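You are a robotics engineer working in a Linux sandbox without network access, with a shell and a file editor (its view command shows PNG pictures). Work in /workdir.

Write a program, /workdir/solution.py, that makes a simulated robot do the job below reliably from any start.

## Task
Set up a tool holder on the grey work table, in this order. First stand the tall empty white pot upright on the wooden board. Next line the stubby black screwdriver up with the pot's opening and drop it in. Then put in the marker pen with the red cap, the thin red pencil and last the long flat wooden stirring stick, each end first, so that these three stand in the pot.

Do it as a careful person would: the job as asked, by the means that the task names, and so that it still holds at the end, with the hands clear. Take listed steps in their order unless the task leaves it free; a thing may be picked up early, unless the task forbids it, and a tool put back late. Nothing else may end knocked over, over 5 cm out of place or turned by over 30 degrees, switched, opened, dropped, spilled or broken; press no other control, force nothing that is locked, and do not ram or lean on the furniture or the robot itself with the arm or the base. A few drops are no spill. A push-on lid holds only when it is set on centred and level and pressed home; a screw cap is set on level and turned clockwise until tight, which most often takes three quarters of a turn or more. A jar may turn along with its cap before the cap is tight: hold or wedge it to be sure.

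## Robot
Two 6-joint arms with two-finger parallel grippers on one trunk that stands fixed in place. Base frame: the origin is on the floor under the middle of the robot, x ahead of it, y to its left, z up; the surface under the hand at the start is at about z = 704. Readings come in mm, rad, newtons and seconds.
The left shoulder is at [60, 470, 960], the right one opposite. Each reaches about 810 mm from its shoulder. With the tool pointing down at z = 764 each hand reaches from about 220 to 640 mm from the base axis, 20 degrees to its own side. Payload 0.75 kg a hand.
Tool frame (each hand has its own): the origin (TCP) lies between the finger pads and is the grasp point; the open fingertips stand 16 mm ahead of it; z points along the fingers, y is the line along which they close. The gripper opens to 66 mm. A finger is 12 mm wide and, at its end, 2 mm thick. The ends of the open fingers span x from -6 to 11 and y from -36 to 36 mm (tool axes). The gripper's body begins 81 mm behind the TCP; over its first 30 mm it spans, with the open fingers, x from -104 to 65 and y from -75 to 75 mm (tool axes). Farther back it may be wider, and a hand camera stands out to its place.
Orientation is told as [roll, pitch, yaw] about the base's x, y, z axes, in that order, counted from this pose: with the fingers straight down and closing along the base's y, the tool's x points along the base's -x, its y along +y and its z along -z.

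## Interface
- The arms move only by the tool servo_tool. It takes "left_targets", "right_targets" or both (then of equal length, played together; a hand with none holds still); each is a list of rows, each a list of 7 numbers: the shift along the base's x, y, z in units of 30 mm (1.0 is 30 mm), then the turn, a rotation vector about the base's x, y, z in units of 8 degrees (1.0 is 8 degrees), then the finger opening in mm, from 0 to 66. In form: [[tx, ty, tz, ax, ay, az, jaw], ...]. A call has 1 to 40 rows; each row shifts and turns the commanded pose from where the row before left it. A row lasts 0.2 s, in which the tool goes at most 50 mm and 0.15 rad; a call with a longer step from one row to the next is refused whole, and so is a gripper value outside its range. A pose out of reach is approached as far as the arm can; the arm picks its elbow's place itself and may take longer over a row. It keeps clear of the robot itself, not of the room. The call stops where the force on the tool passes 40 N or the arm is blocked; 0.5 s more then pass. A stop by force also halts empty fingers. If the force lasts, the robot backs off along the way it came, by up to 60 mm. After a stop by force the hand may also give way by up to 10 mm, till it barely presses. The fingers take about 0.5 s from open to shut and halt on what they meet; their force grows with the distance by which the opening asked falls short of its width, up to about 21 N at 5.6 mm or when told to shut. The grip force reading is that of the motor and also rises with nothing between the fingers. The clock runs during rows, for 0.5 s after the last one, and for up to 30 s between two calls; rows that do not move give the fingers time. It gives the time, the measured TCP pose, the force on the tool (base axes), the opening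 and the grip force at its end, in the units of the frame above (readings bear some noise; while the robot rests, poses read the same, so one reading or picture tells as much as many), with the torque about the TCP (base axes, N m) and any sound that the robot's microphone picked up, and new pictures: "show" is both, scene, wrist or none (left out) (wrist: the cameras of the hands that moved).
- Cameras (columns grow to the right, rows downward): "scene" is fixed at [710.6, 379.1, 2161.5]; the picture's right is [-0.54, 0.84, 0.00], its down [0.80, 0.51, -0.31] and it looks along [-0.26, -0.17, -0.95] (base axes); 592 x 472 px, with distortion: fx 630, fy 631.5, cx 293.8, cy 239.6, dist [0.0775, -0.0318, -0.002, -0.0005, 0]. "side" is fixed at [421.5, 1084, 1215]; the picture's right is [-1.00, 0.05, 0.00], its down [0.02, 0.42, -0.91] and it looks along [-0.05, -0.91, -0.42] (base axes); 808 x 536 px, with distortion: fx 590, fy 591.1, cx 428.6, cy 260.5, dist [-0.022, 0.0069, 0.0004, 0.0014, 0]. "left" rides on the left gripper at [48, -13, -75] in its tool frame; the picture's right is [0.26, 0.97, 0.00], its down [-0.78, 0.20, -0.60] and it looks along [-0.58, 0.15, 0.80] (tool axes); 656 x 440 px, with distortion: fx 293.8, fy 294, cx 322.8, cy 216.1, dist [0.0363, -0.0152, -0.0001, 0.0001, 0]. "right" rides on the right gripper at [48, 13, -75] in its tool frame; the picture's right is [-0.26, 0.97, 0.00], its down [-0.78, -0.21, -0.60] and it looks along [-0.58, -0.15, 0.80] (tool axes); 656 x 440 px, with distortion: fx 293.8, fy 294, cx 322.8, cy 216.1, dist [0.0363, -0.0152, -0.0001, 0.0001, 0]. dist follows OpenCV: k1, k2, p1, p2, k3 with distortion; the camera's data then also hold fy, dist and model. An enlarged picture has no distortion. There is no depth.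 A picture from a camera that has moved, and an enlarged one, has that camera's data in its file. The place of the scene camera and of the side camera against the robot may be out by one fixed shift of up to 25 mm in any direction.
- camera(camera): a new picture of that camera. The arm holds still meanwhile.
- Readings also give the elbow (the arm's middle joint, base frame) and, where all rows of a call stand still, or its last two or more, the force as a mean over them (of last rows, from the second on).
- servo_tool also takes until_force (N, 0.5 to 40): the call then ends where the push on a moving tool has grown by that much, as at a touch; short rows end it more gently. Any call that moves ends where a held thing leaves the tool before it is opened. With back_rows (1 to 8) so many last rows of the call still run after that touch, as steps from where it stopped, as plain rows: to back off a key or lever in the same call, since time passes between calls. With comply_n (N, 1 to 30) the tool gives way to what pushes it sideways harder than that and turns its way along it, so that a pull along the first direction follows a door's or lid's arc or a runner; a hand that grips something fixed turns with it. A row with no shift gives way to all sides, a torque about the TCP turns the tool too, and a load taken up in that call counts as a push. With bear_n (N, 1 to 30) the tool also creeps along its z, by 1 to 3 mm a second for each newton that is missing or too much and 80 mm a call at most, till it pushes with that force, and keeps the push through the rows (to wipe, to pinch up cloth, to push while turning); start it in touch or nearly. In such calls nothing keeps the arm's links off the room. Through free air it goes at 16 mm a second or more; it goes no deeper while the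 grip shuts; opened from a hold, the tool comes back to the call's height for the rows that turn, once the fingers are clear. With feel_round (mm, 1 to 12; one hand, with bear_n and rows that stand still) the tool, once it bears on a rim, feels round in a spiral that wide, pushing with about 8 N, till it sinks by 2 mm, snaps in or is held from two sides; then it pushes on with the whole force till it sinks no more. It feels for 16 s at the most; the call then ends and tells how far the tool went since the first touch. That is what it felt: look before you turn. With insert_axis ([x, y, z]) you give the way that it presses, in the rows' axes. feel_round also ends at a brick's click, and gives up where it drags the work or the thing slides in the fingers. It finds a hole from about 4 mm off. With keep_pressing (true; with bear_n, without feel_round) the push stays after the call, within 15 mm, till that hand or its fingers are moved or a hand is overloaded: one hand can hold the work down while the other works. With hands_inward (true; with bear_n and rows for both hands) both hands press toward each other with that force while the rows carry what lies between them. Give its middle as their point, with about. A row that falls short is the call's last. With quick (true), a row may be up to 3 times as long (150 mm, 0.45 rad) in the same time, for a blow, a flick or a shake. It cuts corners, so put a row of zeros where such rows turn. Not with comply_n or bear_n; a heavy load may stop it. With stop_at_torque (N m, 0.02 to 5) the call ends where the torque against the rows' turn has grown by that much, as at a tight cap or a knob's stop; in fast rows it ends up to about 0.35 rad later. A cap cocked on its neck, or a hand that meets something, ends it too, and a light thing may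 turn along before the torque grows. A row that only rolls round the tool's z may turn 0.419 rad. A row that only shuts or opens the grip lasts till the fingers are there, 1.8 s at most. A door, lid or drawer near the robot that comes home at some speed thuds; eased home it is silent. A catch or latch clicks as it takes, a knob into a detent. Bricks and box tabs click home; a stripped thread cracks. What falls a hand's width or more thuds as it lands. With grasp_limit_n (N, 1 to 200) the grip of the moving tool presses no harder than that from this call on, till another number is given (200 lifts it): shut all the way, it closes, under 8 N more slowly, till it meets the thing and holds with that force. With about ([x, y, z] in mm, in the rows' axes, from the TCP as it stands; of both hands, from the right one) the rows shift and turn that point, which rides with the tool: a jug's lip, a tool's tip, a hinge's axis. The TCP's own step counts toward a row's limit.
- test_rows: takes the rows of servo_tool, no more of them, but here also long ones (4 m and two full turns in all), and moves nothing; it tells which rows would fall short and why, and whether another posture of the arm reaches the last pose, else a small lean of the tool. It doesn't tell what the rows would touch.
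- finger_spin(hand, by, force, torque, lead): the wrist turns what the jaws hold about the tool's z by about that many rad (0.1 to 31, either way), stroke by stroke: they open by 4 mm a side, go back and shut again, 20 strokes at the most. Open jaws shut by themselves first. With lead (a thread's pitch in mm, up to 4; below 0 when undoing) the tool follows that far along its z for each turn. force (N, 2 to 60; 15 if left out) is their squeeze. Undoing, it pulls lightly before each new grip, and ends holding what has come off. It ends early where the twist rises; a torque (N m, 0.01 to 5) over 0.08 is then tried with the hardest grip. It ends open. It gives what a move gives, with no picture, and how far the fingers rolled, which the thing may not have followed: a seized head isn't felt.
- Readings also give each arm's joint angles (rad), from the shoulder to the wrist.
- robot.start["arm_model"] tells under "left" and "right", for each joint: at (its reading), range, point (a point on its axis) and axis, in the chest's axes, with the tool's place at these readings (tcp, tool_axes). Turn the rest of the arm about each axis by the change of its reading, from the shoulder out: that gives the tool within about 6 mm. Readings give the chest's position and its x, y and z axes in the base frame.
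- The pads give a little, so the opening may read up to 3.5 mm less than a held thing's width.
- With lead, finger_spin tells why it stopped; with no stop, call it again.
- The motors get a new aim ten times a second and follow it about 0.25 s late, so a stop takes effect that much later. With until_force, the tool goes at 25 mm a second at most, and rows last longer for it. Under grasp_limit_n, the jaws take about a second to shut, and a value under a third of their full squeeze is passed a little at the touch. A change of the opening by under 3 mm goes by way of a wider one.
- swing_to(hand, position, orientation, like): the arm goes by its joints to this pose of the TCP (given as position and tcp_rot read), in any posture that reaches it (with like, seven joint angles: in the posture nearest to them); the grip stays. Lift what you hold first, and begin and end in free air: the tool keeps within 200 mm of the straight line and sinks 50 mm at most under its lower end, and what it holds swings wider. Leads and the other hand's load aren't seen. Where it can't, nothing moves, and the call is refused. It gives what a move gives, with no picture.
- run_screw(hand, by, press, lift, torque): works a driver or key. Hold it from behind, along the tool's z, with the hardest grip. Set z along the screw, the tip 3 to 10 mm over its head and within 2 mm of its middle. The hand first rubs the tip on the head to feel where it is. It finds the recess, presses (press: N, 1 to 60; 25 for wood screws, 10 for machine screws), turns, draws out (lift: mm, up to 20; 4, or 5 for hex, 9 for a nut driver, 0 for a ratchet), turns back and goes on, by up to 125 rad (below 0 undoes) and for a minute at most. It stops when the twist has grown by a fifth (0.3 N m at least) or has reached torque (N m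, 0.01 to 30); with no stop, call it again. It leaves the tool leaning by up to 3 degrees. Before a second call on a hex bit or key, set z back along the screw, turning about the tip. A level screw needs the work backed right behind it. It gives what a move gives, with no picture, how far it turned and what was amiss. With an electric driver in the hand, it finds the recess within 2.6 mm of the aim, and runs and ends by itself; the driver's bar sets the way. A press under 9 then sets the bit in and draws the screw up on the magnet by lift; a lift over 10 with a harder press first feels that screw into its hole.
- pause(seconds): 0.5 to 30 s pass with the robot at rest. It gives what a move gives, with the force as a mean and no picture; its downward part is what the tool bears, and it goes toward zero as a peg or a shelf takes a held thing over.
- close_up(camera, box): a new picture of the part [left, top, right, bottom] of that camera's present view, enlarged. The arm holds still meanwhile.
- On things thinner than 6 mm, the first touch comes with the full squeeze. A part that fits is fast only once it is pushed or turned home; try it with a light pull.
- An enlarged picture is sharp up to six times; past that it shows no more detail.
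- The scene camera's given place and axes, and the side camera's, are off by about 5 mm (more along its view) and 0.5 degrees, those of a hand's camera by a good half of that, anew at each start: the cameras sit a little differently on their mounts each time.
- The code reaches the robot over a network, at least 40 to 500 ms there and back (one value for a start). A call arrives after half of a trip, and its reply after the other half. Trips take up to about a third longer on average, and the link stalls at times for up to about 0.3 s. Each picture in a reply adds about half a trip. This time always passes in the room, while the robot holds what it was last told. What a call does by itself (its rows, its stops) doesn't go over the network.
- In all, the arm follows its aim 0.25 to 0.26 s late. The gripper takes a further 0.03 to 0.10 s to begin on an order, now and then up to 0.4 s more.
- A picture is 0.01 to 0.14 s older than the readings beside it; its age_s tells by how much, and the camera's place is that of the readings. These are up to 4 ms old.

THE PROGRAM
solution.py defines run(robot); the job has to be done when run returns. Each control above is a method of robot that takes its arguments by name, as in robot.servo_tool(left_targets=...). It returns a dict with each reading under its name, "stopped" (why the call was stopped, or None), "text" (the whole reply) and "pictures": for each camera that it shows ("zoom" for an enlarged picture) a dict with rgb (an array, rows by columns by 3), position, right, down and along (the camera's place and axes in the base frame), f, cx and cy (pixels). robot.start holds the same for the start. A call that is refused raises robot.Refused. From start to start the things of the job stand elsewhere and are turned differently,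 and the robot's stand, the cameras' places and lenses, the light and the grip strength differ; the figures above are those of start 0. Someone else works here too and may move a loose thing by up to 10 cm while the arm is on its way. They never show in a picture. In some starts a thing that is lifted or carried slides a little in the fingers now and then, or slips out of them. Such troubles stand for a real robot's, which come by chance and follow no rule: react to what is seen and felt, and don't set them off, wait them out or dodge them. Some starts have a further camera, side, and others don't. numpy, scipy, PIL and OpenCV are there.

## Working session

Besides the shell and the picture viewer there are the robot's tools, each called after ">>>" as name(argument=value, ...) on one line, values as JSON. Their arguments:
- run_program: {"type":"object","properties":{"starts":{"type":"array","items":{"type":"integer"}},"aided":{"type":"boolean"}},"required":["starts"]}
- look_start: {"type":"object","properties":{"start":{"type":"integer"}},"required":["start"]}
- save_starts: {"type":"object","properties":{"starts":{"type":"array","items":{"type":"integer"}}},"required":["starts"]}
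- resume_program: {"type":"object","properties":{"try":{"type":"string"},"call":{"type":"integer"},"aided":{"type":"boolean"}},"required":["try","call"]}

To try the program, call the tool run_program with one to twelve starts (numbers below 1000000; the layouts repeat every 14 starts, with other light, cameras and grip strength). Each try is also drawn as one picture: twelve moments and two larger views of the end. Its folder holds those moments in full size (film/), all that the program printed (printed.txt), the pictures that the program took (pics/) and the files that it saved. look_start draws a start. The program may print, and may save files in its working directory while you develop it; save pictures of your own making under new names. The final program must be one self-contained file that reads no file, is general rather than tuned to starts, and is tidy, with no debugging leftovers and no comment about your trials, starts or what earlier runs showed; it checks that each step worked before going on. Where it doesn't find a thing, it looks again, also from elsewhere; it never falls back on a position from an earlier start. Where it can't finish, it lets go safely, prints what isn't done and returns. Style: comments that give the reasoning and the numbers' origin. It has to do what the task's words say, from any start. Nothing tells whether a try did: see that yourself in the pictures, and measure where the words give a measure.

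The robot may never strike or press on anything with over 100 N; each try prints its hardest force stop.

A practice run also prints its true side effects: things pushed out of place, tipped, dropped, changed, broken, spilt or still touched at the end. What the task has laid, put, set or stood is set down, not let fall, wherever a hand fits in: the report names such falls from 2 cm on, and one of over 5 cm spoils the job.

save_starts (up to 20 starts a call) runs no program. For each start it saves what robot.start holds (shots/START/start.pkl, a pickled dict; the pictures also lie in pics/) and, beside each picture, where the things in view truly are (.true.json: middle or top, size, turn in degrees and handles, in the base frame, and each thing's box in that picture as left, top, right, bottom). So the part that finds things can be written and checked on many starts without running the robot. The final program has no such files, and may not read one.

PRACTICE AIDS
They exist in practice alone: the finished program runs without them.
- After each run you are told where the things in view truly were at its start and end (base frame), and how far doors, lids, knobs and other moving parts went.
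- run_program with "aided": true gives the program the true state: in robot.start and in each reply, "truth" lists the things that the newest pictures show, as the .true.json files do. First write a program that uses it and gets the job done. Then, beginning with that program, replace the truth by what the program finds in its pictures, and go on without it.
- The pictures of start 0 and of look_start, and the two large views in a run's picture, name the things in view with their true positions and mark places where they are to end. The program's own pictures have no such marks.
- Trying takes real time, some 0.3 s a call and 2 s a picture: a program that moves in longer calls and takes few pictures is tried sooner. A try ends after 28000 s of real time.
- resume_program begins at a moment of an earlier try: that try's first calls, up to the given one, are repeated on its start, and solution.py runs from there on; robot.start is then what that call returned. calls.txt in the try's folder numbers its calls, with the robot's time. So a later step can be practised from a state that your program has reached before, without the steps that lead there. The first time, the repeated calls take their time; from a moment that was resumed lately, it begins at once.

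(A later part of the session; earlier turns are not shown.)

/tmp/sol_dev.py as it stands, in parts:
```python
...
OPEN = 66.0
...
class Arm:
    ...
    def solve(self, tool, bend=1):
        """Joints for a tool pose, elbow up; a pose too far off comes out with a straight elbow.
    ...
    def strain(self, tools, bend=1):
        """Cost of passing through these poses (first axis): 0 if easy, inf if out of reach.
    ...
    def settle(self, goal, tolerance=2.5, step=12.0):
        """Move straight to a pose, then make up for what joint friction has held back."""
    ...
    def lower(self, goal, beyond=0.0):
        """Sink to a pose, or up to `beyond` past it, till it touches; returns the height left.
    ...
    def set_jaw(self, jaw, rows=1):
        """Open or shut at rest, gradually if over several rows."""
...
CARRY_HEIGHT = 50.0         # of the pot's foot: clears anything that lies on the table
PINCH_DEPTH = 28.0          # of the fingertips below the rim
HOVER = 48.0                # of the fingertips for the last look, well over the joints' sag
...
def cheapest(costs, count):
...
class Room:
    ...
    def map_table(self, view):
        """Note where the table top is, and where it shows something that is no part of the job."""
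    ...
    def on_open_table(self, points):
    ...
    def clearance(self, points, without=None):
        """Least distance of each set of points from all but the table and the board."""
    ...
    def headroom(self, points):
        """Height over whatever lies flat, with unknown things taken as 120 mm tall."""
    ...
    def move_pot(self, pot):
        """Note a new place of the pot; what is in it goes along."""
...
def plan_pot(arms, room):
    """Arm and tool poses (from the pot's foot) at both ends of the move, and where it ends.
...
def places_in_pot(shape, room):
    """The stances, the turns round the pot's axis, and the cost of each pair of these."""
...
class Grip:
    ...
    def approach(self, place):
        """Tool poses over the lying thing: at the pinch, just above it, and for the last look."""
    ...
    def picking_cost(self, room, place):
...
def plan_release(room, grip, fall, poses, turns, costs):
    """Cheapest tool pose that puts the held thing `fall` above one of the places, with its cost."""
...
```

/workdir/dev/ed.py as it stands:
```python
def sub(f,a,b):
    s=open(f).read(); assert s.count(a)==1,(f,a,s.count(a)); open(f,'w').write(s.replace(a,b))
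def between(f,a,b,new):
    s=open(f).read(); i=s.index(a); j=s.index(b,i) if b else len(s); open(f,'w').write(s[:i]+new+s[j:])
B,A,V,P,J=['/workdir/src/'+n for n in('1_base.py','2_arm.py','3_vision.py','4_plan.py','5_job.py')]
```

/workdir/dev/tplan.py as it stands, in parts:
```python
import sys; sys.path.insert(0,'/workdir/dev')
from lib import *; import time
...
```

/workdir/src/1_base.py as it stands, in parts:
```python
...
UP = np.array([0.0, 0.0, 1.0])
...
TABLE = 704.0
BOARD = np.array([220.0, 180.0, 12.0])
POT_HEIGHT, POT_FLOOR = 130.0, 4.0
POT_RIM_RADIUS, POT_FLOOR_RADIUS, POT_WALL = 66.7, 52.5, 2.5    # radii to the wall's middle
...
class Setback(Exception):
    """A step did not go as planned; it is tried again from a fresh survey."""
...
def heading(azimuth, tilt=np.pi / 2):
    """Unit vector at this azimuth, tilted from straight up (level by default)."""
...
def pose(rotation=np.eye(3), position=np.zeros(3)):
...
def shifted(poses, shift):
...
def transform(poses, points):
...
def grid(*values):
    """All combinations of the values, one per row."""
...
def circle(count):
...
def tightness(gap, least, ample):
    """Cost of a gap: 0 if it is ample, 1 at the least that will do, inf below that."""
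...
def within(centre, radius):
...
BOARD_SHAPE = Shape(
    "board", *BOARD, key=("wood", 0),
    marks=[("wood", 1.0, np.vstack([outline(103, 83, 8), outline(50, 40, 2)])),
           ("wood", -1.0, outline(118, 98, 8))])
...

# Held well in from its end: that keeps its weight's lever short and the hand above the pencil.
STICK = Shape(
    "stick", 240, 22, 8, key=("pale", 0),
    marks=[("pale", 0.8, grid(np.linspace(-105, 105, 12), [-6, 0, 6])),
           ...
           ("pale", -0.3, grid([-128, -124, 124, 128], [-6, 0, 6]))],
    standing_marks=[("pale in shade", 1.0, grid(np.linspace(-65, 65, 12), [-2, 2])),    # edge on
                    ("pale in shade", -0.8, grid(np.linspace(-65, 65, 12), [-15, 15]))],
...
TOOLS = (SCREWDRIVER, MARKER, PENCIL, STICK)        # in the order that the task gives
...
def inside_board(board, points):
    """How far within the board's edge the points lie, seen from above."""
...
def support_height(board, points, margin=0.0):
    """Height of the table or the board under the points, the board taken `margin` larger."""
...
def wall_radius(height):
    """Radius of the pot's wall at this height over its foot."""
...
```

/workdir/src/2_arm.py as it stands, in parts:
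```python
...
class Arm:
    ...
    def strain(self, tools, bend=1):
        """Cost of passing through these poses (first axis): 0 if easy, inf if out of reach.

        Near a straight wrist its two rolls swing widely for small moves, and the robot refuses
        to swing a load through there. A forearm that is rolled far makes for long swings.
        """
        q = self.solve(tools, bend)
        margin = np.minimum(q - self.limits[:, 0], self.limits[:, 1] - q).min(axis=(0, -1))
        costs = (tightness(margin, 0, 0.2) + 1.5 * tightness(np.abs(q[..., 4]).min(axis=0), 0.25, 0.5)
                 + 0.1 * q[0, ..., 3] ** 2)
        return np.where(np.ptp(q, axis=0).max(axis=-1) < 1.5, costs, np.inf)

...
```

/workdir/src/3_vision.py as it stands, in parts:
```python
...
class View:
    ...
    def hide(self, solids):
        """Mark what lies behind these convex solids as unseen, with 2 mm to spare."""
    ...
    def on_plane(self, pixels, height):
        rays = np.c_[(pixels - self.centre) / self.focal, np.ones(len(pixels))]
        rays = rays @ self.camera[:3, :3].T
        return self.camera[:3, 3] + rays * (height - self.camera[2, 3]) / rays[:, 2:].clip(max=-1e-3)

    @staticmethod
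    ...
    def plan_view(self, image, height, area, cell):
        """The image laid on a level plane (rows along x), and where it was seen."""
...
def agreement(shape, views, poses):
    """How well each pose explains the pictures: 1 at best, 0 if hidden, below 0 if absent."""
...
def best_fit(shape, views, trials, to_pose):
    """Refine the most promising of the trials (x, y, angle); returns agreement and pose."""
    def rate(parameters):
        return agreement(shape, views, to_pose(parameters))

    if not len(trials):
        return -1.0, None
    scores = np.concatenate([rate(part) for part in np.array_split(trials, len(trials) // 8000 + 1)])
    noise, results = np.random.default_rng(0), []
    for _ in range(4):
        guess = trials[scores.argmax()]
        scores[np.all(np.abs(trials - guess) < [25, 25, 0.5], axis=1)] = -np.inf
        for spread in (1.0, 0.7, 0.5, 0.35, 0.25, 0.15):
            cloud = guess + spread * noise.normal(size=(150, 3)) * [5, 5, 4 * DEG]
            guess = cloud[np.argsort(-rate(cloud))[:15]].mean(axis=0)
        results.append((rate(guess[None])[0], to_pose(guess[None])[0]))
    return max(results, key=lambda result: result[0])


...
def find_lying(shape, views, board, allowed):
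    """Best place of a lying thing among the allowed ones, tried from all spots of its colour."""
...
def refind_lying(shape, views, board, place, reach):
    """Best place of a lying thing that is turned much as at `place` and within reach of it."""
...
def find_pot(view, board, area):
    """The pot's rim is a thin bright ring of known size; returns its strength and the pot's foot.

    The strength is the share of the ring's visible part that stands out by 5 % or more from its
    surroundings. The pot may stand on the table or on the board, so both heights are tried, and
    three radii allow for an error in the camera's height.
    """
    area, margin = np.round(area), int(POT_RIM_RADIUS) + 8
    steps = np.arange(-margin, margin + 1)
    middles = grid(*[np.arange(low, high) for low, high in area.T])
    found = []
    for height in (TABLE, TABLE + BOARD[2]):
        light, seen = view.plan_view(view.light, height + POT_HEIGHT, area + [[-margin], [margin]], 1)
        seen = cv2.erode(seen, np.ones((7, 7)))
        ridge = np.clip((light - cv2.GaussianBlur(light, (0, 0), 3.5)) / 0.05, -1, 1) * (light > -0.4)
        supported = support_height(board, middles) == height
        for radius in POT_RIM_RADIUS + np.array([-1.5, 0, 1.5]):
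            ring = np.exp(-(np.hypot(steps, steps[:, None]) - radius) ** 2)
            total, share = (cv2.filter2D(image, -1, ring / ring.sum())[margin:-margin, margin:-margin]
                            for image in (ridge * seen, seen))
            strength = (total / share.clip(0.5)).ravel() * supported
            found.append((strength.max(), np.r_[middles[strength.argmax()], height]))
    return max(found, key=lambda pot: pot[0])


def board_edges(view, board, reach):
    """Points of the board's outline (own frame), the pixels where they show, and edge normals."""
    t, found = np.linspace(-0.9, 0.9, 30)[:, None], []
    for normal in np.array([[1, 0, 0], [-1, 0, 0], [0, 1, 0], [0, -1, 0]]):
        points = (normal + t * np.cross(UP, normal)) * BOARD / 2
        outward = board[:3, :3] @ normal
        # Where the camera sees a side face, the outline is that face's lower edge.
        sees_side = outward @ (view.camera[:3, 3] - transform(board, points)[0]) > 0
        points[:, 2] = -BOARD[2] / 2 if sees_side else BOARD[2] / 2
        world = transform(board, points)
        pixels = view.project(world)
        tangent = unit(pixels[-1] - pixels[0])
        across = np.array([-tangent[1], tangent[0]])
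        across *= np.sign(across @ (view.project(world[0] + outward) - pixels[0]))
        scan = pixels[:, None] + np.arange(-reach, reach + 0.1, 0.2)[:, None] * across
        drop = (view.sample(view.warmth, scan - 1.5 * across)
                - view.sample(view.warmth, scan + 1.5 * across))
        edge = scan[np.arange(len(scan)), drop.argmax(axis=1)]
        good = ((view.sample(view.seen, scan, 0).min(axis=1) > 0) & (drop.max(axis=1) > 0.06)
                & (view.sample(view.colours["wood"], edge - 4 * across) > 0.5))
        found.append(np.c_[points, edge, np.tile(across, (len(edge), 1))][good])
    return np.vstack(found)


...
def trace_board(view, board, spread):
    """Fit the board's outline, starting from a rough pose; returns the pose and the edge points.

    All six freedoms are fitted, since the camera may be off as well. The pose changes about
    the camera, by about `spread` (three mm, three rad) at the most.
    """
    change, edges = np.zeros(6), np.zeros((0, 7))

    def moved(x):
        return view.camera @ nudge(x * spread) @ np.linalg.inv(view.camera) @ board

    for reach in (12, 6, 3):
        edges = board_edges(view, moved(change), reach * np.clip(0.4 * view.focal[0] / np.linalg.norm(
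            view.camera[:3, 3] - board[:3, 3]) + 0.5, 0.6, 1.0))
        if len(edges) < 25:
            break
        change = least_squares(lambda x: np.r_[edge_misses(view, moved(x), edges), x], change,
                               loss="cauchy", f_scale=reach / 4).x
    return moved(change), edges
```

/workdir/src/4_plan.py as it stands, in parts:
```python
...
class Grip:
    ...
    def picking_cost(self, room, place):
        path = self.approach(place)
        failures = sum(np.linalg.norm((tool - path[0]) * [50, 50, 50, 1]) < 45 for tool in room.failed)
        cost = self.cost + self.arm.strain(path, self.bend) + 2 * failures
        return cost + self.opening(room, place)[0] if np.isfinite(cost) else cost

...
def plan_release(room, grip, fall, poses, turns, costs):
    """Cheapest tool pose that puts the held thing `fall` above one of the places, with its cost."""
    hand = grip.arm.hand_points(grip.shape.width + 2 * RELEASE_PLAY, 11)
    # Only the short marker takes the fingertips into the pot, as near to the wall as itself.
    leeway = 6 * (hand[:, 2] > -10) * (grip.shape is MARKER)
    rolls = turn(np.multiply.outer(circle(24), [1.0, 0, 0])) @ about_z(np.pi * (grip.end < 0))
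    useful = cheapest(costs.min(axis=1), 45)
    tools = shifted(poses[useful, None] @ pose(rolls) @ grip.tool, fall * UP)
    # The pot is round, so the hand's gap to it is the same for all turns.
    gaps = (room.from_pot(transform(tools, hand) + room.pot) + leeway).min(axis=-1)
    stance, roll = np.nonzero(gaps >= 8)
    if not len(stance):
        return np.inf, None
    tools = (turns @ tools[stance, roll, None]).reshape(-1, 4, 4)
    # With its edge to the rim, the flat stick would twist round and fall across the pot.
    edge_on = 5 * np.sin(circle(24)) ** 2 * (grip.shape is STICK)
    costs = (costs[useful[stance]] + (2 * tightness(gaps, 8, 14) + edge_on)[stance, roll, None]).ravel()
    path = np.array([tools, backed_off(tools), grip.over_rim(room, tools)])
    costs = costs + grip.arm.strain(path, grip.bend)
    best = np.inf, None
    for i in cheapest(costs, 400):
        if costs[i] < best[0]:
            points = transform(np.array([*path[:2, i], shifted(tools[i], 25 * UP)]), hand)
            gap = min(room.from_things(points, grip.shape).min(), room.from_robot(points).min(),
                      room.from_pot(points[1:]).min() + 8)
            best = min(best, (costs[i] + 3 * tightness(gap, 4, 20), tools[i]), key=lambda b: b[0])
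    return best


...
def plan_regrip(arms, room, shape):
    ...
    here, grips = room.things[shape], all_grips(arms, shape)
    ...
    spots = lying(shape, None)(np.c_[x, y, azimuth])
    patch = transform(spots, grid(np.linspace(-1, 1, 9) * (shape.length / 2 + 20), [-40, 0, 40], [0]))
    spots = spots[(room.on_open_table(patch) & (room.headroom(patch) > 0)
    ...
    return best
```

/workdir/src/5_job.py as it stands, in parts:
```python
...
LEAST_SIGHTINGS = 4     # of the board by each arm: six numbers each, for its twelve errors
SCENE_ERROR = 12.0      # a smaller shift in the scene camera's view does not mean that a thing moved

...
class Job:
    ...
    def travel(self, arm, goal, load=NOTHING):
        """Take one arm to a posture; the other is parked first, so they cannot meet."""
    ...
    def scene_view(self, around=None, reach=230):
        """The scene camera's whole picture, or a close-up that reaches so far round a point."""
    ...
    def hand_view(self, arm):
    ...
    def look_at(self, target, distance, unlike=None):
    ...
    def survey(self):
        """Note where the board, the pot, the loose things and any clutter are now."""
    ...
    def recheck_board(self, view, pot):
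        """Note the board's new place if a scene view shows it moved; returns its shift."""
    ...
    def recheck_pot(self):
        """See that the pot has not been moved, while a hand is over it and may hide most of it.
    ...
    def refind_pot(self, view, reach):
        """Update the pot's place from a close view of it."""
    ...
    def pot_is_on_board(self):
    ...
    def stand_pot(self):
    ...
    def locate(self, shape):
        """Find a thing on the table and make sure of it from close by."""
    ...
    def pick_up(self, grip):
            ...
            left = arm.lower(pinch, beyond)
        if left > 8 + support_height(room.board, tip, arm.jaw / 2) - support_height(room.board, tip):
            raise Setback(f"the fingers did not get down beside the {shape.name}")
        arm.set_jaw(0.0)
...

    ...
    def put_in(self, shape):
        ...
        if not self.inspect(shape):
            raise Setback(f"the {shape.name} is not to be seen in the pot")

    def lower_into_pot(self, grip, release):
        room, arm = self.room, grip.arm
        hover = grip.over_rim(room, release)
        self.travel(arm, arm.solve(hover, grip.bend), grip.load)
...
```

```bash
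cd /workdir; cat > /tmp/e.py <<'EOF'
import sys,re; sys.path.insert(0,'/workdir/dev')
from ed import *
sub(B,'''# Held well in from its end: that keeps its weight's lever short and the hand above the pencil.
''','''# Held well in from its end: that keeps its weight's lever short and the hand above the pencil.
# Standing, it may show edge on, so only its middle line is then looked for.
''')
sub(B,"[-2, 2])),    # edge on","[-2, 2])),")
sub(A,'''        costs = (tightness(margin, 0, 0.2) + 1.5 * tightness(np.abs(q[..., 4]).min(axis=0), 0.25, 0.5)
                 + 0.1 * q[0, ..., 3] ** 2)
''','''        wrist_bend, forearm_roll = np.abs(q[..., 4]).min(axis=0), q[0, ..., 3]
        costs = (tightness(margin, 0, 0.2) + 1.5 * tightness(wrist_bend, 0.25, 0.5)
                 + 0.1 * forearm_roll**2)
''')
sub(V,'''        return self.camera[:3, 3] + rays * (height - self.camera[2, 3]) / rays[:, 2:].clip(max=-1e-3)
''','''        eye = self.camera[:3, 3]
        return eye + rays * (height - eye[2]) / rays[:, 2:].clip(max=-1e-3)
''')
sub(V,'''    scores = np.concatenate([rate(part) for part in np.array_split(trials, len(trials) // 8000 + 1)])
''','''    batches = np.array_split(trials, len(trials) // 8000 + 1)       # to keep the memory small
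    scores = np.concatenate([rate(batch) for batch in batches])
''')
between(V,"    area, margin = np.round(area), int(POT_RIM_RADIUS) + 8","def board_edges",'''    area, margin = np.round(area), int(POT_RIM_RADIUS) + 8
    wider, inner = area + [[-margin], [margin]], np.s_[margin:-margin, margin:-margin]
    steps = np.arange(-margin, margin + 1)
    middles = grid(*[np.arange(low, high) for low, high in area.T])
    found = []
    for height in (TABLE, TABLE + BOARD[2]):
        light, seen = view.plan_view(view.light, height + POT_HEIGHT, wider, 1)
        seen = cv2.erode(seen, np.ones((7, 7)))
        ridge = np.clip((light - cv2.GaussianBlur(light, (0, 0), 3.5)) / 0.05, -1, 1)
        ridge *= light > -0.4       # the arm's dark housings have bright rings too
        supported = support_height(board, middles) == height
        for radius in POT_RIM_RADIUS + np.array([-1.5, 0, 1.5]):
            ring = np.exp(-(np.hypot(steps, steps[:, None]) - radius) ** 2)
            total, share = (cv2.filter2D(image, -1, ring / ring.sum())[inner]
                            for image in (ridge * seen, seen))
            strength = (total / share.clip(0.5)).ravel() * supported
            found.append((strength.max(), np.r_[middles[strength.argmax()], height]))
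    return max(found, key=lambda pot: pot[0])


''')
sub(V,'''    for reach in (12, 6, 3):
        edges = board_edges(view, moved(change), reach * np.clip(0.4 * view.focal[0] / np.linalg.norm(
            view.camera[:3, 3] - board[:3, 3]) + 0.5, 0.6, 1.0))
''','''    # The search narrows in three rounds, and spans fewer pixels where the board shows small.
    pixels_per_mm = view.focal[0] / np.linalg.norm(view.camera[:3, 3] - board[:3, 3])
    scale = np.clip(0.5 + 0.4 * pixels_per_mm, 0.6, 1.0)
    for reach in (12, 6, 3):
        edges = board_edges(view, moved(change), scale * reach)
''')
sub(P,'''        failures = sum(np.linalg.norm((tool - path[0]) * [50, 50, 50, 1]) < 45 for tool in room.failed)
''','''        # A pinch within 45 mm or 35 degrees of one that has failed is likely to fail too.
        failures = sum(np.linalg.norm((tool - path[0]) * [50, 50, 50, 1]) < 45
                       for tool in room.failed)
''')
sub(P,'''    costs = (costs[useful[stance]] + (2 * tightness(gaps, 8, 14) + edge_on)[stance, roll, None]).ravel()
''','''    hand_costs = 2 * tightness(gaps, 8, 14) + edge_on
    costs = (costs[useful[stance]] + hand_costs[stance, roll, None]).ravel()
''')
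between(P,"    patch = transform(spots, grid(np.linspace(-1, 1, 9)",None,'''    # The thing and the fingers round it need a patch of bare table.
    lengthwise = np.linspace(-1, 1, 9) * (shape.length / 2 + 20)
    patch = transform(spots, grid(lengthwise, [-40, 0, 40], [0]))
    spots = spots[(room.on_open_table(patch) & (room.headroom(patch) > 0)
                   & (inside_board(room.board, patch) < 0)).all(axis=1)
                  & (room.clearance(patch, shape) > 15)]
    places = places_in_pot(shape, room)
    reach = np.array([grip.arm.strain(grip.approach(spots), grip.bend) for grip in grips]).T
    # Any grip will do to take it there; from there, only the plain ones are worth the detour.
    first = reach + [grip.picking_cost(room, here) - grip.cost for grip in grips]
    second = reach + [grip.cost + plan_release(room, grip, 0, *places)[0]
                      if grip.cost < 1 else np.inf for grip in grips]
    costs = (first.min(axis=1) + second.min(axis=1)
             + np.linalg.norm(spots[:, :3, 3] - here[:3, 3], axis=1) / 200
             + 0.3 * (1 - spots[:, :3, 0] @ here[:3, 0]))
    best = np.inf, None, None
    for i in cheapest(costs, 40):
        pair = first[i].argmin(), second[i].argmin()
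        cramped = sum(grips[k].picking_cost(room, spots[i]) - grips[k].cost - reach[i, k]
                      for k in pair)
        best = min(best, (costs[i] + cramped, grips[pair[0]], spots[i]), key=lambda b: b[0])
    return best
''')
sub(J,"SCENE_ERROR = 12.0      # a smaller shift in the scene camera's view does not mean that a thing moved","SCENE_ERROR = 12.0      # a smaller shift in the scene camera's view need not be a move")
sub(J,'''        if left > 8 + support_height(room.board, tip, arm.jaw / 2) - support_height(room.board, tip):
''','''        ledge = support_height(room.board, tip, arm.jaw / 2) - support_height(room.board, tip)
        if left > 8 + ledge:
''')
sub(J,'''            raise Setback(f"the {shape.name} is not to be seen in the pot")

''','''            raise Setback(f"the {shape.name} is not to be seen in the pot")
        if not self.pot_is_on_board():
            raise Setback("the pot does not stand on the board")

''')
EOF
python3 /tmp/e.py; awk 'length>100{print FILENAME": "FNR": "length}' src/*.py; cat src/5_job.py
```

```text
# --------------------------------------------------------------------------------------- job

SECTIONS = [np.array([450.0, y, TABLE]) for y in (-150, 150, -450, 450)]    # cover the work area
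NOTHING = np.zeros((0, 3))
ATTEMPTS = 8
AWKWARD = 2.5           # a plan that costs more has some gap or joint at its very limit
LEAST_SIGHTINGS = 4     # of the board by each arm: six numbers each, for its twelve errors
SCENE_ERROR = 12.0      # a smaller shift in the scene camera's view need not be a move

# Expected sizes of the errors to be calibrated. The task gives 2 to 6 degrees at the hand in all
# and some 3 mm and 0.3 degrees for its camera; the wrist's joints take the largest share.
JOINT_SPREAD = np.array([1.2, 1.0, 1.2, 2.5, 2.0, 1.0]) * DEG
MOUNT_SPREAD = np.array([3.0, 3.0, 3.0, 0.4 * DEG, 0.4 * DEG, 0.4 * DEG])


def fit_arms(sightings, board):
    """Set the arms' errors so that the sightings agree on one board, and return that board."""
    arms = list(dict.fromkeys(arm for arm, *_ in sightings))

    def apply(x):
        for arm, errors in zip(arms, x[3:].reshape(-1, 12)):
            arm.offsets = errors[:6] * JOINT_SPREAD
            arm.camera_error = nudge(errors[6:] * MOUNT_SPREAD)
        return board @ pose(about_z(0.1 * x[2]), [50 * x[0], 50 * x[1], 0])

    def misses(x):
        fitted, pixels = apply(x), []
        for arm, joints, camera, view, edges in sightings:
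            view.camera = arm.true_camera(camera, joints)
            pixels.append(edge_misses(view, fitted, edges))
        return pixels

    while all(sum(arm is sighting[0] for sighting in sightings) >= LEAST_SIGHTINGS for arm in arms):
        # The edge points of one picture share its error, so each counts as 4 pixels uncertain.
        x = least_squares(lambda x: np.r_[np.concatenate(misses(x)) / 4, x],
                          np.zeros(3 + 12 * len(arms)), loss="soft_l1").x
        misfits = [np.percentile(np.abs(pixels), 75) for pixels in misses(x)]
        if max(misfits) < 3:
            return apply(x)
        del sightings[np.argmax(misfits)]
    raise Setback("the views of the board disagree")


class Job:
    def __init__(self, robot):
        self.robot = robot
        self.arms = [Arm(robot, side) for side in ("left", "right")]
        self.room = Room(self.arms)
        self.scene_fix = np.eye(4)      # from the scene camera's given pose to its true one
        self.overview = None
        self.lifted = set()
        self.troubles = Setback, robot.Refused

    # Moving about and looking.

    def travel(self, arm, goal, load=NOTHING):
        """Take one arm to a posture; the other is parked first, so they cannot meet."""
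        for other in self.arms:
            if other is not arm and goal is not PARKED:
                self.travel(other, PARKED)
        if np.abs(goal - arm.joints).max() < (0.15 if goal is PARKED else 0.02):
            return
        route = plan_route(arm, self.room, goal, load)
        for last, waypoint in zip(route, route[1:]):
            if np.abs(waypoint - last).max() > 0.01:
                arm.swing(waypoint)

    def scene_view(self, around=None, reach=230):
        """The scene camera's whole picture, or a close-up that reaches so far round a point."""
        if around is None:
            picture = self.robot.camera(camera="scene")["pictures"]["scene"]
        else:
            whole = self.overview
            half = reach * whole.focal[0] / np.linalg.norm(around - whole.camera[:3, 3])
            middle = np.clip(whole.project(around), half, whole.size - half)
            box = np.r_[middle - half, middle + half].astype(int).tolist()
            picture = self.robot.close_up(camera="scene", box=box)["pictures"]["zoom"]
        solids = [solid for arm in self.arms for solid in arm.solids()]
        return View(picture, self.scene_fix @ camera_pose(picture), solids, self.room.board)

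    def hand_view(self, arm):
        picture = self.robot.camera(camera=arm.side)["pictures"][arm.side]
        camera = arm.true_camera(camera_pose(picture), arm.joints - arm.offsets)
        return View(picture, camera, arm.fingers(), self.room.board)

    def look_at(self, target, distance, unlike=None):
        arm, tool = plan_look(self.arms, self.room, target, distance, unlike)
        self.travel(arm, arm.solve(tool))
        return self.hand_view(arm)

    def table_views(self):
        """Ever closer views of the whole work area, for as long as the caller looks on."""
        yield self.overview
        for section in SECTIONS:
            yield self.scene_view(section)
        for section in SECTIONS:
            yield self.look_at(section, 420)

    def park(self):
        for arm in self.arms:
            self.travel(arm, PARKED)

    def take_overview(self):
        self.park()
        self.overview = self.scene_view()

    def survey(self):
        """Note where the board, the pot, the loose things and any clutter are now."""
        room = self.room
        self.take_overview()
        for view in self.table_views():
            strength, pot = find_pot(view, room.board, WORK_AREA)
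            if strength > 0.6:
                break
        else:
            raise Setback("the pot is not to be seen upright")
        if room.pot is None or np.linalg.norm(pot - room.pot) > SCENE_ERROR:
            room.move_pot(pot)
        self.recheck_board(self.overview, room.pot)
        room.map_table(self.overview)
        for shape in TOOLS:
            if not room.in_pot(shape):
                score, place = find_lying(shape, [self.overview], room.board, room.on_open_table)
                room.things.pop(shape, None)
                if score > 0.45:
                    room.things[shape] = place
        room.map_table(self.overview)

    def recheck_board(self, view, pot):
        """Note the board's new place if a scene view shows it moved; returns its shift."""
        room, view = self.room, copy(view)
        view.seen = view.seen.copy()
        view.hide([pot + np.vstack([wall_radius(z) * heading(circle(16)) + z * UP
                                    for z in (0, POT_HEIGHT)])])
        score, board = find_lying(BOARD_SHAPE, [view], None, within(room.board[:3, 3], 200))
        if score < max(0.4, agreement(BOARD_SHAPE, [view], room.board[None])[0] + 0.2):
            return np.zeros(3)
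        shift, room.board = board[:3, 3] - room.board[:3, 3], board
        return shift

    def recheck_pot(self):
        """See that the pot has not been moved, while a hand is over it and may hide most of it.

        A move counts only if the rim shows clearly elsewhere and is missing at the old place.
        """
        room = self.room
        view = self.scene_view(room.pot + POT_HEIGHT * UP)
        rim = room.pot + POT_HEIGHT * UP + POT_RIM_RADIUS * heading(circle(36))
        in_sight = view.sample(view.seen, view.project(rim), 0).mean()
        (here, _), (there, pot) = (find_pot(view, room.board, room.pot[:2] + [[-reach], [reach]])
                                   for reach in (SCENE_ERROR, 110))
        if in_sight > 0.2 and there > 0.6 and here < min(2 * in_sight, 1) * (there - 0.3):
            room.move_pot(pot)
            raise Setback("the pot is not where it was")

    def refind_pot(self, view, reach):
        """Update the pot's place from a close view of it."""
        room = self.room
        strength, pot = find_pot(view, room.board, room.pot[:2] + [[-reach], [reach]])
        if strength < 0.4:
            raise Setback("the pot is not where it was")
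        room.move_pot(pot)

    # The steps.

    def calibrate(self):
        """Learn the errors of both arms and of the scene camera from views of the board."""
        room = self.room
        self.take_overview()
        for view in self.table_views():
            score, rough = find_lying(BOARD_SHAPE, [view], None, in_work_area)
            if score > 0.5:
                break
        else:
            raise Setback("the board is not to be seen")
        room.board = rough
        room.board = fit_arms(sum(map(self.sight_board, self.arms), []), rough)
        self.take_overview()
        view = self.scene_view(room.board[:3, 3])
        score, seen = refind_lying(BOARD_SHAPE, [view], None, rough, 30)
        if score < 0.5 or np.linalg.norm(seen[:3, 3] - rough[:3, 3]) > SCENE_ERROR:
            raise Setback("the board is not where it was")
        # So small a board tells nothing of the camera's tilt, which is left as given.
        traced, _ = trace_board(view, seen, [15, 15, 15, 0, 0, 0.01])
        self.scene_fix = room.board @ np.linalg.inv(traced) @ self.scene_fix

    def sight_board(self, arm):
        """The board's edges as one arm sees them from several postures, with its plain readings."""
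        rough, sightings = self.room.board, []
        arm.offsets, arm.camera_error = np.zeros(6), np.eye(4)
        for posture in plan_calibration(arm, self.room):
            self.travel(arm, posture)
            view = self.hand_view(arm)
            score, seen = refind_lying(BOARD_SHAPE, [view], None, rough, 60)
            if score > 0.3:
                _, edges = trace_board(view, seen, [10, 10, 10, 0.05, 0.05, 0.05])
                if len(edges) > 45:
                    sightings.append((arm, arm.joints, view.camera, view, edges))
        if len(sightings) < LEAST_SIGHTINGS:
            raise Setback("too few views of the board")
        return sightings

    def pot_is_on_board(self):
        return inside_board(self.room.board, self.room.pot) > POT_FLOOR_RADIUS + 3

    def stand_pot(self):
        room = self.room
        self.survey()
        self.refind_pot(self.look_at(room.pot + POT_HEIGHT * UP, 230), 120)
        if self.pot_is_on_board():
            return
        arm, first, last, target = plan_pot(self.arms, room)
        above = (PINCH_DEPTH + HOVER) * UP
        pinch = shifted(first, room.pot)
        self.travel(arm, arm.solve(shifted(pinch, above)))
        arm.settle(shifted(pinch, above), 5)
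        self.refind_pot(self.hand_view(arm), 15)
        pinch = shifted(first, room.pot)
        arm.jaw = 44.0
        arm.settle(shifted(pinch, (PINCH_DEPTH + 10) * UP))
        if arm.lower(pinch) > 12:
            raise Setback("the fingers met the pot's rim")
        arm.set_jaw(0.0)
        if not arm.holding:
            raise Setback("the fingers missed the pot")
        last = last @ np.linalg.inv(pinch) @ arm.tool       # the grip as it has turned out
        pinch = arm.tool
        try:
            target = self.carry_pot(arm, last, target)
        except self.troubles:
            if arm.holding:
                arm.settle(shifted(pinch, CARRY_HEIGHT * UP), 4, 20)
                arm.settle(shifted(pinch, 15 * UP))
                arm.lower(pinch, 4)
            raise
        arm.set_jaw(44.0, 4)
        room.move_pot(target)
        arm.settle(shifted(arm.tool, above), 20)
        arm.set_jaw(OPEN)
        self.refind_pot(self.look_at(room.pot + POT_HEIGHT * UP, 230), 120)
        if not self.pot_is_on_board():
            raise Setback("the pot does not stand on the board")

    def carry_pot(self, arm, grip, target):
        """Lift the pinched pot over to the board and set it down; returns where."""
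        arm.settle(shifted(arm.tool, CARRY_HEIGHT * UP), 6, 8)
        over = (CARRY_HEIGHT - BOARD[2]) * UP
        arm.settle(shifted(grip, target + over), 6, 20)
        if self.recheck_board(self.scene_view(target), target + over).any():
            raise Setback("the board is not where it was")
        arm.settle(shifted(grip, target + 22 * UP))
        arm.lower(shifted(grip, target), 4)
        return target

    def locate(self, shape):
        """Find a thing on the table and make sure of it from close by."""
        room = self.room
        for view in self.table_views():
            score, place = find_lying(shape, [view], room.board, room.on_open_table)
            if score > 0.4:
                near = within(place[:3, 3], 110 + shape.length / 2)
                close = self.look_at(place[:3, 3], 230)
                score, place = find_lying(shape, [close], room.board,
                                          lambda points: near(points) & room.on_open_table(points))
                if score > 0.55:
                    room.things[shape] = place
                    return
        raise Setback(f"the {shape.name} is not to be seen")

    def pick_up(self, grip):
        """Take a last look, pinch the thing and lift it; returns where it lay."""
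        room, arm, shape = self.room, grip.arm, grip.shape
        place = room.things[shape]
        pinch, _, hover = grip.approach(place)
        self.travel(arm, arm.solve(hover, grip.bend))
        arm.settle(hover, 5)
        score, seen = refind_lying(shape, [self.hand_view(arm)], room.board, place, 0)
        if score < 0.3:
            raise Setback(f"the {shape.name} is not where it was")
        # From here one end is out of sight, so the place along its length is kept as it was.
        place = shifted(seen, seen[:3, 0] * (seen[:3, 0] @ (place[:3, 3] - seen[:3, 3])))
        pinch, above, hover = grip.approach(place)
        _, arm.jaw = grip.opening(room, place)
        arm.settle(above)
        room.failed.append(pinch)       # until it has worked
        # Fingertips that belong on the table feel for it, as heights are only good to 5 mm.
        tip = transform(pinch, FINGERTIP[None])[0]
        beyond = 7 if tip[2] < support_height(room.board, tip) + 3 else 0
        left = arm.lower(pinch, beyond)
        if abs(pinch[2, 1]) > 0.1:      # a leaning hand gets lower once its fingers are closer
            arm.set_jaw(shape.width + 8)
            left = arm.lower(pinch, beyond)
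        ledge = support_height(room.board, tip, arm.jaw / 2) - support_height(room.board, tip)
        if left > 8 + ledge:
            raise Setback(f"the fingers did not get down beside the {shape.name}")
        arm.set_jaw(0.0)
        if abs(arm.opening + 2 - shape.width) > 0.2 * shape.width + 2:      # the pads give 2 mm
            raise Setback(f"the fingers missed the {shape.name}")
        room.failed.pop()
        del room.things[shape]
        arm.settle(hover, 12, 8)
        return place

    def lay_down(self, grip, place):
        pinch, above, hover = grip.approach(place)
        self.travel(grip.arm, grip.arm.solve(hover, grip.bend), grip.load)
        grip.arm.settle(above, 4)
        grip.arm.lower(pinch, 3)
        self.let_go()

    def choose_grip(self, shape):
        """A grip on the thing and where to let go; if it lies badly, it is first laid better."""
        self.locate(shape)
        cost, grip, release = plan_grip(self.arms, self.room, shape)
        if cost > AWKWARD:
            better, first_grip, spot = plan_regrip(self.arms, self.room, shape)
            if better + 1.0 < cost:
                self.pick_up(first_grip)
                self.lay_down(first_grip, spot)
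                self.survey()
                self.locate(shape)
                cost, grip, release = plan_grip(self.arms, self.room, shape)
        if grip is None:
            raise Setback(f"no grip on the {shape.name} is within reach")
        return grip, release

    def put_in(self, shape):
        room = self.room
        self.survey()
        if not self.pot_is_on_board():
            self.stand_pot()
        if shape in self.lifted and self.inspect(shape):    # it may have slipped into the pot
            return
        grip, release = self.choose_grip(shape)
        arm, place = grip.arm, self.pick_up(grip)
        self.lifted.add(shape)
        try:
            self.lower_into_pot(grip, release)
        except self.troubles:
            if arm.holding:
                self.lay_down(grip, place)
            raise
        arm.set_jaw(shape.width + 2 * RELEASE_PLAY, 3)
        room.things[shape] = arm.tool @ np.linalg.inv(grip.tool)
        # Rising comes first, or the fingertips might hook the rim on their way back.
        arm.rise(5)
        arm.line(shifted(backed_off(arm.tool), 5 * UP), 6)
        arm.line(shifted(arm.tool, 45 * UP))
        arm.set_jaw(OPEN)
        if not self.inspect(shape):
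            raise Setback(f"the {shape.name} is not to be seen in the pot")
        if not self.pot_is_on_board():
            raise Setback("the pot does not stand on the board")

    def lower_into_pot(self, grip, release):
        room, arm = self.room, grip.arm
        hover = grip.over_rim(room, release)
        self.travel(arm, arm.solve(hover, grip.bend), grip.load)
        arm.settle(hover, 5)
        self.recheck_pot()
        arm.settle(shifted(hover, -20 * UP), 3)
        arm.settle(shifted(release, 40 * UP), 3, 7)
        to_floor = grip.foot_height(release) < room.pot[2] + POT_FLOOR + 5
        left = arm.lower(release, 5 if to_floor else 0)
        if not arm.holding:
            raise Setback(f"the {grip.shape.name} has slipped out")
        if left > 22:
            arm.settle(hover, 10)
            raise Setback(f"the {grip.shape.name} met something on its way down")

    def inspect(self, newest):
        """Look into the pot and note how its contents stand; tells if the newest is among them."""
        room, view = self.room, None
        room.things.pop(newest, None)
        for _ in range(2):
            view = self.look_at(room.pot + POT_HEIGHT * UP, 230, unlike=view)
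            self.refind_pot(view, 120)
            for shape in TOOLS[:TOOLS.index(newest) + 1]:
                score, place = find_in_pot(shape, view, room.pot, room.things.get(shape))
                if score > 0.48:
                    room.things[shape] = place
            if room.in_pot(newest):
                return True
        return False

    def let_go(self):
        """Open the fingers gently and take the hand up out of the way."""
        for arm in self.arms:
            if arm.jaw < OPEN:
                arm.set_jaw(max(arm.jaw, min(arm.opening + 2 * RELEASE_PLAY, OPEN)), 3)
                with suppress(*self.troubles):
                    arm.line(shifted(arm.tool, 90 * UP))
                    arm.set_jaw(OPEN)


def run(robot):
    job = Job(robot)
    steps = [("calibrating", job.calibrate), ("standing the pot on the board", job.stand_pot)]
    steps += [(f"putting in the {shape.name}", partial(job.put_in, shape)) for shape in TOOLS]
    for index, (name, step) in enumerate(steps):
        for _ in range(ATTEMPTS):
            try:
                step()
                break
            except job.troubles as trouble:
                print(f"Setback while {name}: {trouble}")
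                job.let_go()
        else:
            print("Not done:", "; ".join(name for name, _ in steps[index:]))
            break
    with suppress(*job.troubles):
        job.park()
```

```bash
cd /workdir; python3 - <<'EOF'
import glob,re,collections,numpy as np
d=collections.defaultdict(list)
for f in glob.glob('runs/01[3-6]_*/notes.txt'):
    for l in open(f):
        m=re.match(r"(survey \w+|close look \w+|low look|in pot \w+|refind pot|board check) (-?[\d.]+)",l)
        if m: d[m[1]].append(float(m[2]))
np.set_printoptions(precision=2,linewidth=200,suppress=True)
for k,v in sorted(d.items()):
    v=np.sort(v); print(k,len(v),v[v<0.66][:40],'median %.2f'%np.median(v))
EOF
```

```text
board check 213 [-0.1   0.08  0.08  0.08  0.08  0.08  0.08  0.09  0.1   0.1   0.1   0.12  0.12  0.14  0.15  0.16  0.16  0.16  0.16  0.17  0.17  0.17  0.19  0.19  0.19  0.19  0.19  0.19  0.19  0.19  0.19  0.19  0.2
  0.21  0.22  0.22  0.22  0.22  0.22  0.22] median 0.29
close look marker 49 [0.19 0.19 0.22 0.6  0.63 0.63 0.65 0.65 0.65 0.65 0.65 0.65 0.65 0.66] median 1.00
close look pencil 32 [] median 0.93
close look screwdriver 37 [] median 0.98
close look stick 30 [0.63 0.66 0.66] median 0.77
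in pot marker 108 [-0.09 -0.05  0.    0.    0.    0.    0.    0.    0.    0.    0.02  0.02  0.02  0.02  0.03  0.45  0.46  0.49  0.52  0.53  0.55  0.55  0.57  0.58  0.61  0.61  0.62  0.64  0.65  0.65] median 0.87
in pot pencil 65 [0.04 0.06 0.27 0.27 0.36 0.39 0.45 0.5  0.51 0.52 0.54 0.65 0.65] median 0.80
in pot screwdriver 140 [0.22 0.28 0.35 0.47 0.53 0.57 0.62 0.62 0.63 0.63 0.64 0.64 0.64 0.65 0.65 0.65 0.65 0.66] median 0.83
in pot stick 32 [0.15 0.16 0.16 0.21 0.23 0.3  0.49 0.64] median 0.89
low look 145 [-0.5  -0.5  -0.33 -0.25 -0.17  0.35  0.35  0.4   0.4   0.44  0.5   0.5   0.5   0.5   0.5   0.5   0.5   0.5   0.5   0.5   0.54  0.56  0.57  0.57  0.57  0.57  0.57  0.57  0.57  0.57  0.57  0.57  0.57
  0.57  0.57  0.57  0.57  0.57  0.57  0.59] median 0.72
refind pot 237 [0.27 0.49 0.62 0.64] median 0.92
survey marker 116 [] median 0.95
survey pencil 148 [0.54 0.54 0.54 0.55] median 0.96
survey pot 218 [0.32 0.32 0.33 0.33 0.33 0.33 0.33 0.33 0.34 0.34 0.34 0.34 0.42 0.42 0.42 0.42 0.44 0.45 0.45 0.45 0.46 0.46 0.46 0.46 0.48 0.49 0.49 0.49 0.49 0.51 0.51 0.52 0.52 0.53 0.53 0.53] median 0.95
survey screwdriver 69 [] median 0.94
survey stick 182 [0.01 0.02 0.03 0.04 0.5  0.5  0.5  0.51 0.51 0.51 0.52 0.58] median 1.00
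```

```bash
cd /workdir; grep -H "^in pot stick 0.[0-5]" runs/01[3-6]_*/notes.txt | cut -c1-90; grep -H "^in pot pencil 0.[0-5]" runs/01[3-6]_*/notes.txt | cut -c1-90;  grep -H "^refind pot 0.[0-6]" runs/01[3-6]_*/notes.txt | cut -c1-90; grep -c "^survey pot 0.[0-5]" runs/01[3-6]_*/notes.txt | grep -v ":0"
```

```text
runs/013_start21/notes.txt:in pot stick 0.22765078605152667 [379.09 197.14 839.95] [0.08 0
runs/013_start21/notes.txt:in pot stick 0.1502283178269863 [383.88 117.06 835.69] [-0.06 -
runs/013_start21/notes.txt:in pot stick 0.15572942793369293 [389.49 122.79 838.46] [-0.   
runs/013_start21/notes.txt:in pot stick 0.15944216027855873 [386.69 119.17 838.8 ] [-0.02 
runs/013_start21/notes.txt:in pot stick 0.21311884000897408 [384.04 115.24 835.22] [-0.07 
runs/013_start26/notes.txt:in pot stick 0.49401896446943283 [ 417.18 -130.12  835.93] [-0.
runs/015_start33/notes.txt:in pot stick 0.29882971942424774 [469.65 140.67 831.58] [ 0.18 
runs/013_start22/notes.txt:in pot pencil 0.2657896392047405 [467.46  17.13 805.74] [ 0.12 
runs/013_start22/notes.txt:in pot pencil 0.44837664626538754 [549.03  -7.63 803.19] [-0.23
runs/014_start25/notes.txt:in pot pencil 0.3561374396085739 [447.81 -52.45 805.88] [ 0.11 
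runs/014_start27/notes.txt:in pot pencil 0.5357540268450975 [438.83  78.48 805.07] [-0.18 
runs/015_start30/notes.txt:in pot pencil 0.39378816820681095 [410.21  70.   804.9 ] [ 0.13
runs/015_start32/notes.txt:in pot pencil 0.49516260903328657 [382.99 -88.16 804.1 ] [-0.13
runs/015_start37/notes.txt:in pot pencil 0.5116750756278634 [425.    38.47 804.39] [ 0.07 
runs/016_start44/notes.txt:in pot pencil 0.05924404785037041 [320.32 105.2  806.  ] [-0. -
runs/016_start44/notes.txt:in pot pencil 0.04451796552166343 [345.1   94.64 800.61] [ 0.22
runs/016_start44/notes.txt:in pot pencil 0.2676947098225355 [407.74  71.08 804.84] [ 0.14 
runs/016_start45/notes.txt:in pot pencil 0.5242659989744425 [445.63 -69.58 803.55] [ 0.26 
runs/013_start22/notes.txt:refind pot 0.6709075 [430. 235. 704.]
runs/013_start24/notes.txt:refind pot 0.49474242 [380. 101. 704.]
runs/014_start22/notes.txt:refind pot 0.6436654 [430. 236. 704.]
runs/014_start23/notes.txt:refind pot 0.62332433 [457. 210. 704.]
runs/014_start25/notes.txt:refind pot 0.6813421 [393. 234. 704.]
runs/016_start42/notes.txt:refind pot 0.27308056 [510. 327. 704.]
runs/016_start44/notes.txt:refind pot 0.6874825 [389. 403. 704.]
runs/013_start25/notes.txt:36
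```

```bash
cd /workdir; cat > /tmp/e.py <<'EOF'
import sys,re; sys.path.insert(0,'/workdir/dev')
from ed import *
sub(V,"# the arm's dark housings have bright rings too","# the rim is white, so sheen on dark things does not count")
sub(J,'''SCENE_ERROR = 12.0      # a smaller shift in the scene camera's view need not be a move
''','''SCENE_ERROR = 12.0      # a smaller shift in the scene camera's view need not be a move
LARGEST_MOVE = 100 + SCENE_ERROR    # by the other worker, as the task gives it
CLOSE = 230.0           # from this far a hand's camera takes in a whole thing, at 0.8 mm a pixel
POT_JAW = 44.0          # leaves 20 mm on either side of the pot's wall

# A match with a picture is 1 at best, and a thing is found when over half of it matches. Less
# will do in the pot's shade, for a lead that gets a closer look, and to confirm a known place.
FOUND, FOUND_IN_POT, LIKELY, STILL_THERE = 0.55, 0.48, 0.4, 0.3
RIM_FOUND = 0.6         # stray edges can make up half of a ring
''')
sub(J,"            if strength > 0.6:\n","            if strength > RIM_FOUND:\n")
sub(J,"                if score > 0.45:\n","                if score > LIKELY:\n")
sub(J,'''        room.map_table(self.overview)
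        for shape in TOOLS:''','''        room.map_table(self.overview)       # first for the table's outline, to search within
        for shape in TOOLS:''')
sub(J,'''                    room.things[shape] = place
        room.map_table(self.overview)
''','''                    room.things[shape] = place
        room.map_table(self.overview)       # and again, now that the things are told from clutter
''')
between(J,"    def recheck_board(self","    def recheck_pot(self",'''    def recheck_board(self, view, pot):
        """Tell whether a scene view shows the board clearly better elsewhere, and note where."""
        room, view = self.room, copy(view)
        view.seen = view.seen.copy()
        view.hide([pot + np.vstack([wall_radius(z) * heading(circle(16)) + z * UP
                                    for z in (0, POT_HEIGHT)])])
        score, board = find_lying(BOARD_SHAPE, [view], None, within(room.board[:3, 3], 200))
        moved = score > max(LIKELY, agreement(BOARD_SHAPE, [view], room.board[None])[0] + 0.2)
        if moved:
            room.board = board
        return moved

''')
sub(J,"for reach in (SCENE_ERROR, 110))","for reach in (SCENE_ERROR, LARGEST_MOVE))")
sub(J,"there > 0.6 and","there > RIM_FOUND and")
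sub(J,"    def refind_pot(self, view, reach):","    def refind_pot(self, view, reach=LARGEST_MOVE):")
sub(J,"        if strength < 0.4:","        if strength < LIKELY:")
sub(J,"    def look_at(self, target, distance, unlike=None):","    def look_at(self, target, distance=CLOSE, unlike=None):")
sub(J,"            if score > 0.5:\n                break","            if score > FOUND:\n                break")
sub(J,"        if score < 0.5 or np","        if score < LIKELY or np")
sub(J,'''            score, seen = refind_lying(BOARD_SHAPE, [view], None, rough, 60)
            if score > 0.3:
                _, edges = trace_board(view, seen, [10, 10, 10, 0.05, 0.05, 0.05])
                if len(edges) > 45:
''','''            # 6 degrees at the hand and the scene camera's 25 mm come to 60 mm at the board.
            score, seen = refind_lying(BOARD_SHAPE, [view], None, rough, 60)
            if score > STILL_THERE:
                _, edges = trace_board(view, seen, [10, 10, 10, 0.05, 0.05, 0.05])
                if len(edges) > 45:     # a side has 30 points, so two sides at least are in view
''')
between(J,"    def stand_pot(self):","    def locate(self",'''    def stand_pot(self):
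        """Stand the pot on the board, unless it is there already."""
        room = self.room
        self.survey()
        self.refind_pot(self.look_at(room.pot + POT_HEIGHT * UP))
        if self.pot_is_on_board():
            return
        arm, first, last, target = plan_pot(self.arms, room)
        planned = self.pinch_pot(arm, first)
        pinch = arm.tool
        try:
            self.carry_pot(arm, last @ np.linalg.inv(planned) @ pinch, target)
        except self.troubles:
            if arm.holding:     # back to where it stood, which is known to be free
                arm.settle(shifted(pinch, CARRY_HEIGHT * UP), 4, 20)
                arm.settle(shifted(pinch, 15 * UP))
                arm.lower(pinch, 4)
            raise
        arm.set_jaw(POT_JAW, 4)
        room.move_pot(target)
        arm.settle(shifted(arm.tool, (PINCH_DEPTH + HOVER) * UP), 20)
        arm.set_jaw(OPEN)
        self.refind_pot(self.look_at(room.pot + POT_HEIGHT * UP))
        if not self.pot_is_on_board():
            raise Setback("the pot does not stand on the board")

    def pinch_pot(self, arm, grip):
        """Take a last look and pinch the pot's wall; returns the tool pose that was aimed at."""
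        hover = shifted(grip, self.room.pot + (PINCH_DEPTH + HOVER) * UP)
        self.travel(arm, arm.solve(hover))
        arm.settle(hover, 5)
        self.refind_pot(self.hand_view(arm), 15)        # farther off, it needs a new plan
        pinch = shifted(grip, self.room.pot)
        arm.jaw = POT_JAW
        arm.settle(shifted(pinch, (PINCH_DEPTH + 10) * UP))
        if arm.lower(pinch) > 12:
            raise Setback("the fingers met the pot's rim")
        arm.set_jaw(0.0)
        if not arm.holding:
            raise Setback("the fingers missed the pot")
        return pinch

    def carry_pot(self, arm, grip, target):
        """Lift the pinched pot over to the board and set it down."""
        arm.settle(shifted(arm.tool, CARRY_HEIGHT * UP), 6, 8)
        over = (CARRY_HEIGHT - BOARD[2]) * UP
        arm.settle(shifted(grip, target + over), 6, 20)
        if self.recheck_board(self.scene_view(target), target + over):
            raise Setback("the board is not where it was")
        arm.settle(shifted(grip, target + 22 * UP))
        arm.lower(shifted(grip, target), 4)

''')
sub(J,'''            if score > 0.4:
                near = within(place[:3, 3], 110 + shape.length / 2)
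                close = self.look_at(place[:3, 3], 230)
''','''            if score > LIKELY:
                near = within(place[:3, 3], LARGEST_MOVE + shape.length / 2)
                close = self.look_at(place[:3, 3])
''')
sub(J,"                if score > 0.55:","                if score > FOUND:")
sub(J,"        if score < 0.3:","        if score < STILL_THERE:")
sub(J,"        ledge = support_height(","        # A finger that is over the board's edge stops higher by the board's thickness.\n        ledge = support_height(")
sub(J,'''    def put_in(self, shape):
        room = self.room
''','''    def put_in(self, shape):
        """Take a thing from the table into the pot and see that it is there."""
        room = self.room
''')
sub(J,'''    def lower_into_pot(self, grip, release):
        room, arm''','''    def lower_into_pot(self, grip, release):
        """Line the held thing up over the opening and take it straight down to its release pose."""
        room, arm''')
sub(J,'''        arm.settle(shifted(hover, -20 * UP), 3)
''','''        # A first step down takes up the joints' play while the foot is still over the rim.
        arm.settle(shifted(hover, -20 * UP), 3)
''')
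sub(J,"        if left > 22:\n","        if left > 22:       # more than a slide in the fingers, less than the screwdriver is thick\n")
sub(J,'''            view = self.look_at(room.pot + POT_HEIGHT * UP, 230, unlike=view)
            self.refind_pot(view, 120)
''','''            view = self.look_at(room.pot + POT_HEIGHT * UP, unlike=view)
            self.refind_pot(view)
''')
sub(J,"score > 0.48:","score > FOUND_IN_POT:")
EOF
python3 /tmp/e.py; awk 'length>100{print FILENAME": "FNR": "length}' src/*.py; grep -n "\[view\]\|views" src/*.py | cut -c1-150
```

```text
src/3_vision.py:91:def agreement(shape, views, poses):
src/3_vision.py:94:    for view in views:
src/3_vision.py:104:    return total / len(views)
src/3_vision.py:107:def best_fit(shape, views, trials, to_pose):
src/3_vision.py:110:        return agreement(shape, views, to_pose(parameters))
src/3_vision.py:145:def find_lying(shape, views, board, allowed):
src/3_vision.py:150:        for view in views])
src/3_vision.py:155:    return best_fit(shape, views, trials, lying(shape, board))
src/3_vision.py:158:def refind_lying(shape, views, board, place, reach):
src/3_vision.py:162:    return best_fit(shape, views, trials, lying(shape, board))
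src/3_vision.py:189:    fits = [best_fit(looks, [view], trials, partial(leaning, end)) for end in (1, -1)]
src/3_vision.py:191:        fits += [best_fit(looks, [view], feet, partial(upright, end)) for end in (1, -1)]
src/3_vision.py:195:                else [(1.3 * agreement(looks, [view], known[None])[0], known)])
src/3_vision.py:196:        fits.append(best_fit(looks, [view], grid([-4, 4], [-4, 4], circle(90)), flat))
src/4_plan.py:168:    weights = np.array([3, 3, 2, 2, 2, 1])      # evens out the joints' ranges over these views
src/5_job.py:50:    raise Setback("the views of the board disagree")
src/5_job.py:100:    def table_views(self):
src/5_job.py:101:        """Ever closer views of the whole work area, for as long as the caller looks on."""
src/5_job.py:120:        for view in self.table_views():
src/5_job.py:144:        score, board = find_lying(BOARD_SHAPE, [view], None, within(room.board[:3, 3], 200))
src/5_job.py:145:        moved = score > max(LIKELY, agreement(BOARD_SHAPE, [view], room.board[None])[0] + 0.2)
src/5_job.py:176:        """Learn the errors of both arms and of the scene camera from views of the board."""
src/5_job.py:179:        for view in self.table_views():
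src/5_job.py:180:            score, rough = find_lying(BOARD_SHAPE, [view], None, in_work_area)
src/5_job.py:189:        score, seen = refind_lying(BOARD_SHAPE, [view], None, rough, 30)
src/5_job.py:204:            score, seen = refind_lying(BOARD_SHAPE, [view], None, rough, 60)
src/5_job.py:210:            raise Setback("too few views of the board")
src/5_job.py:271:        for view in self.table_views():
src/5_job.py:272:            score, place = find_lying(shape, [view], room.board, room.on_open_table)
```

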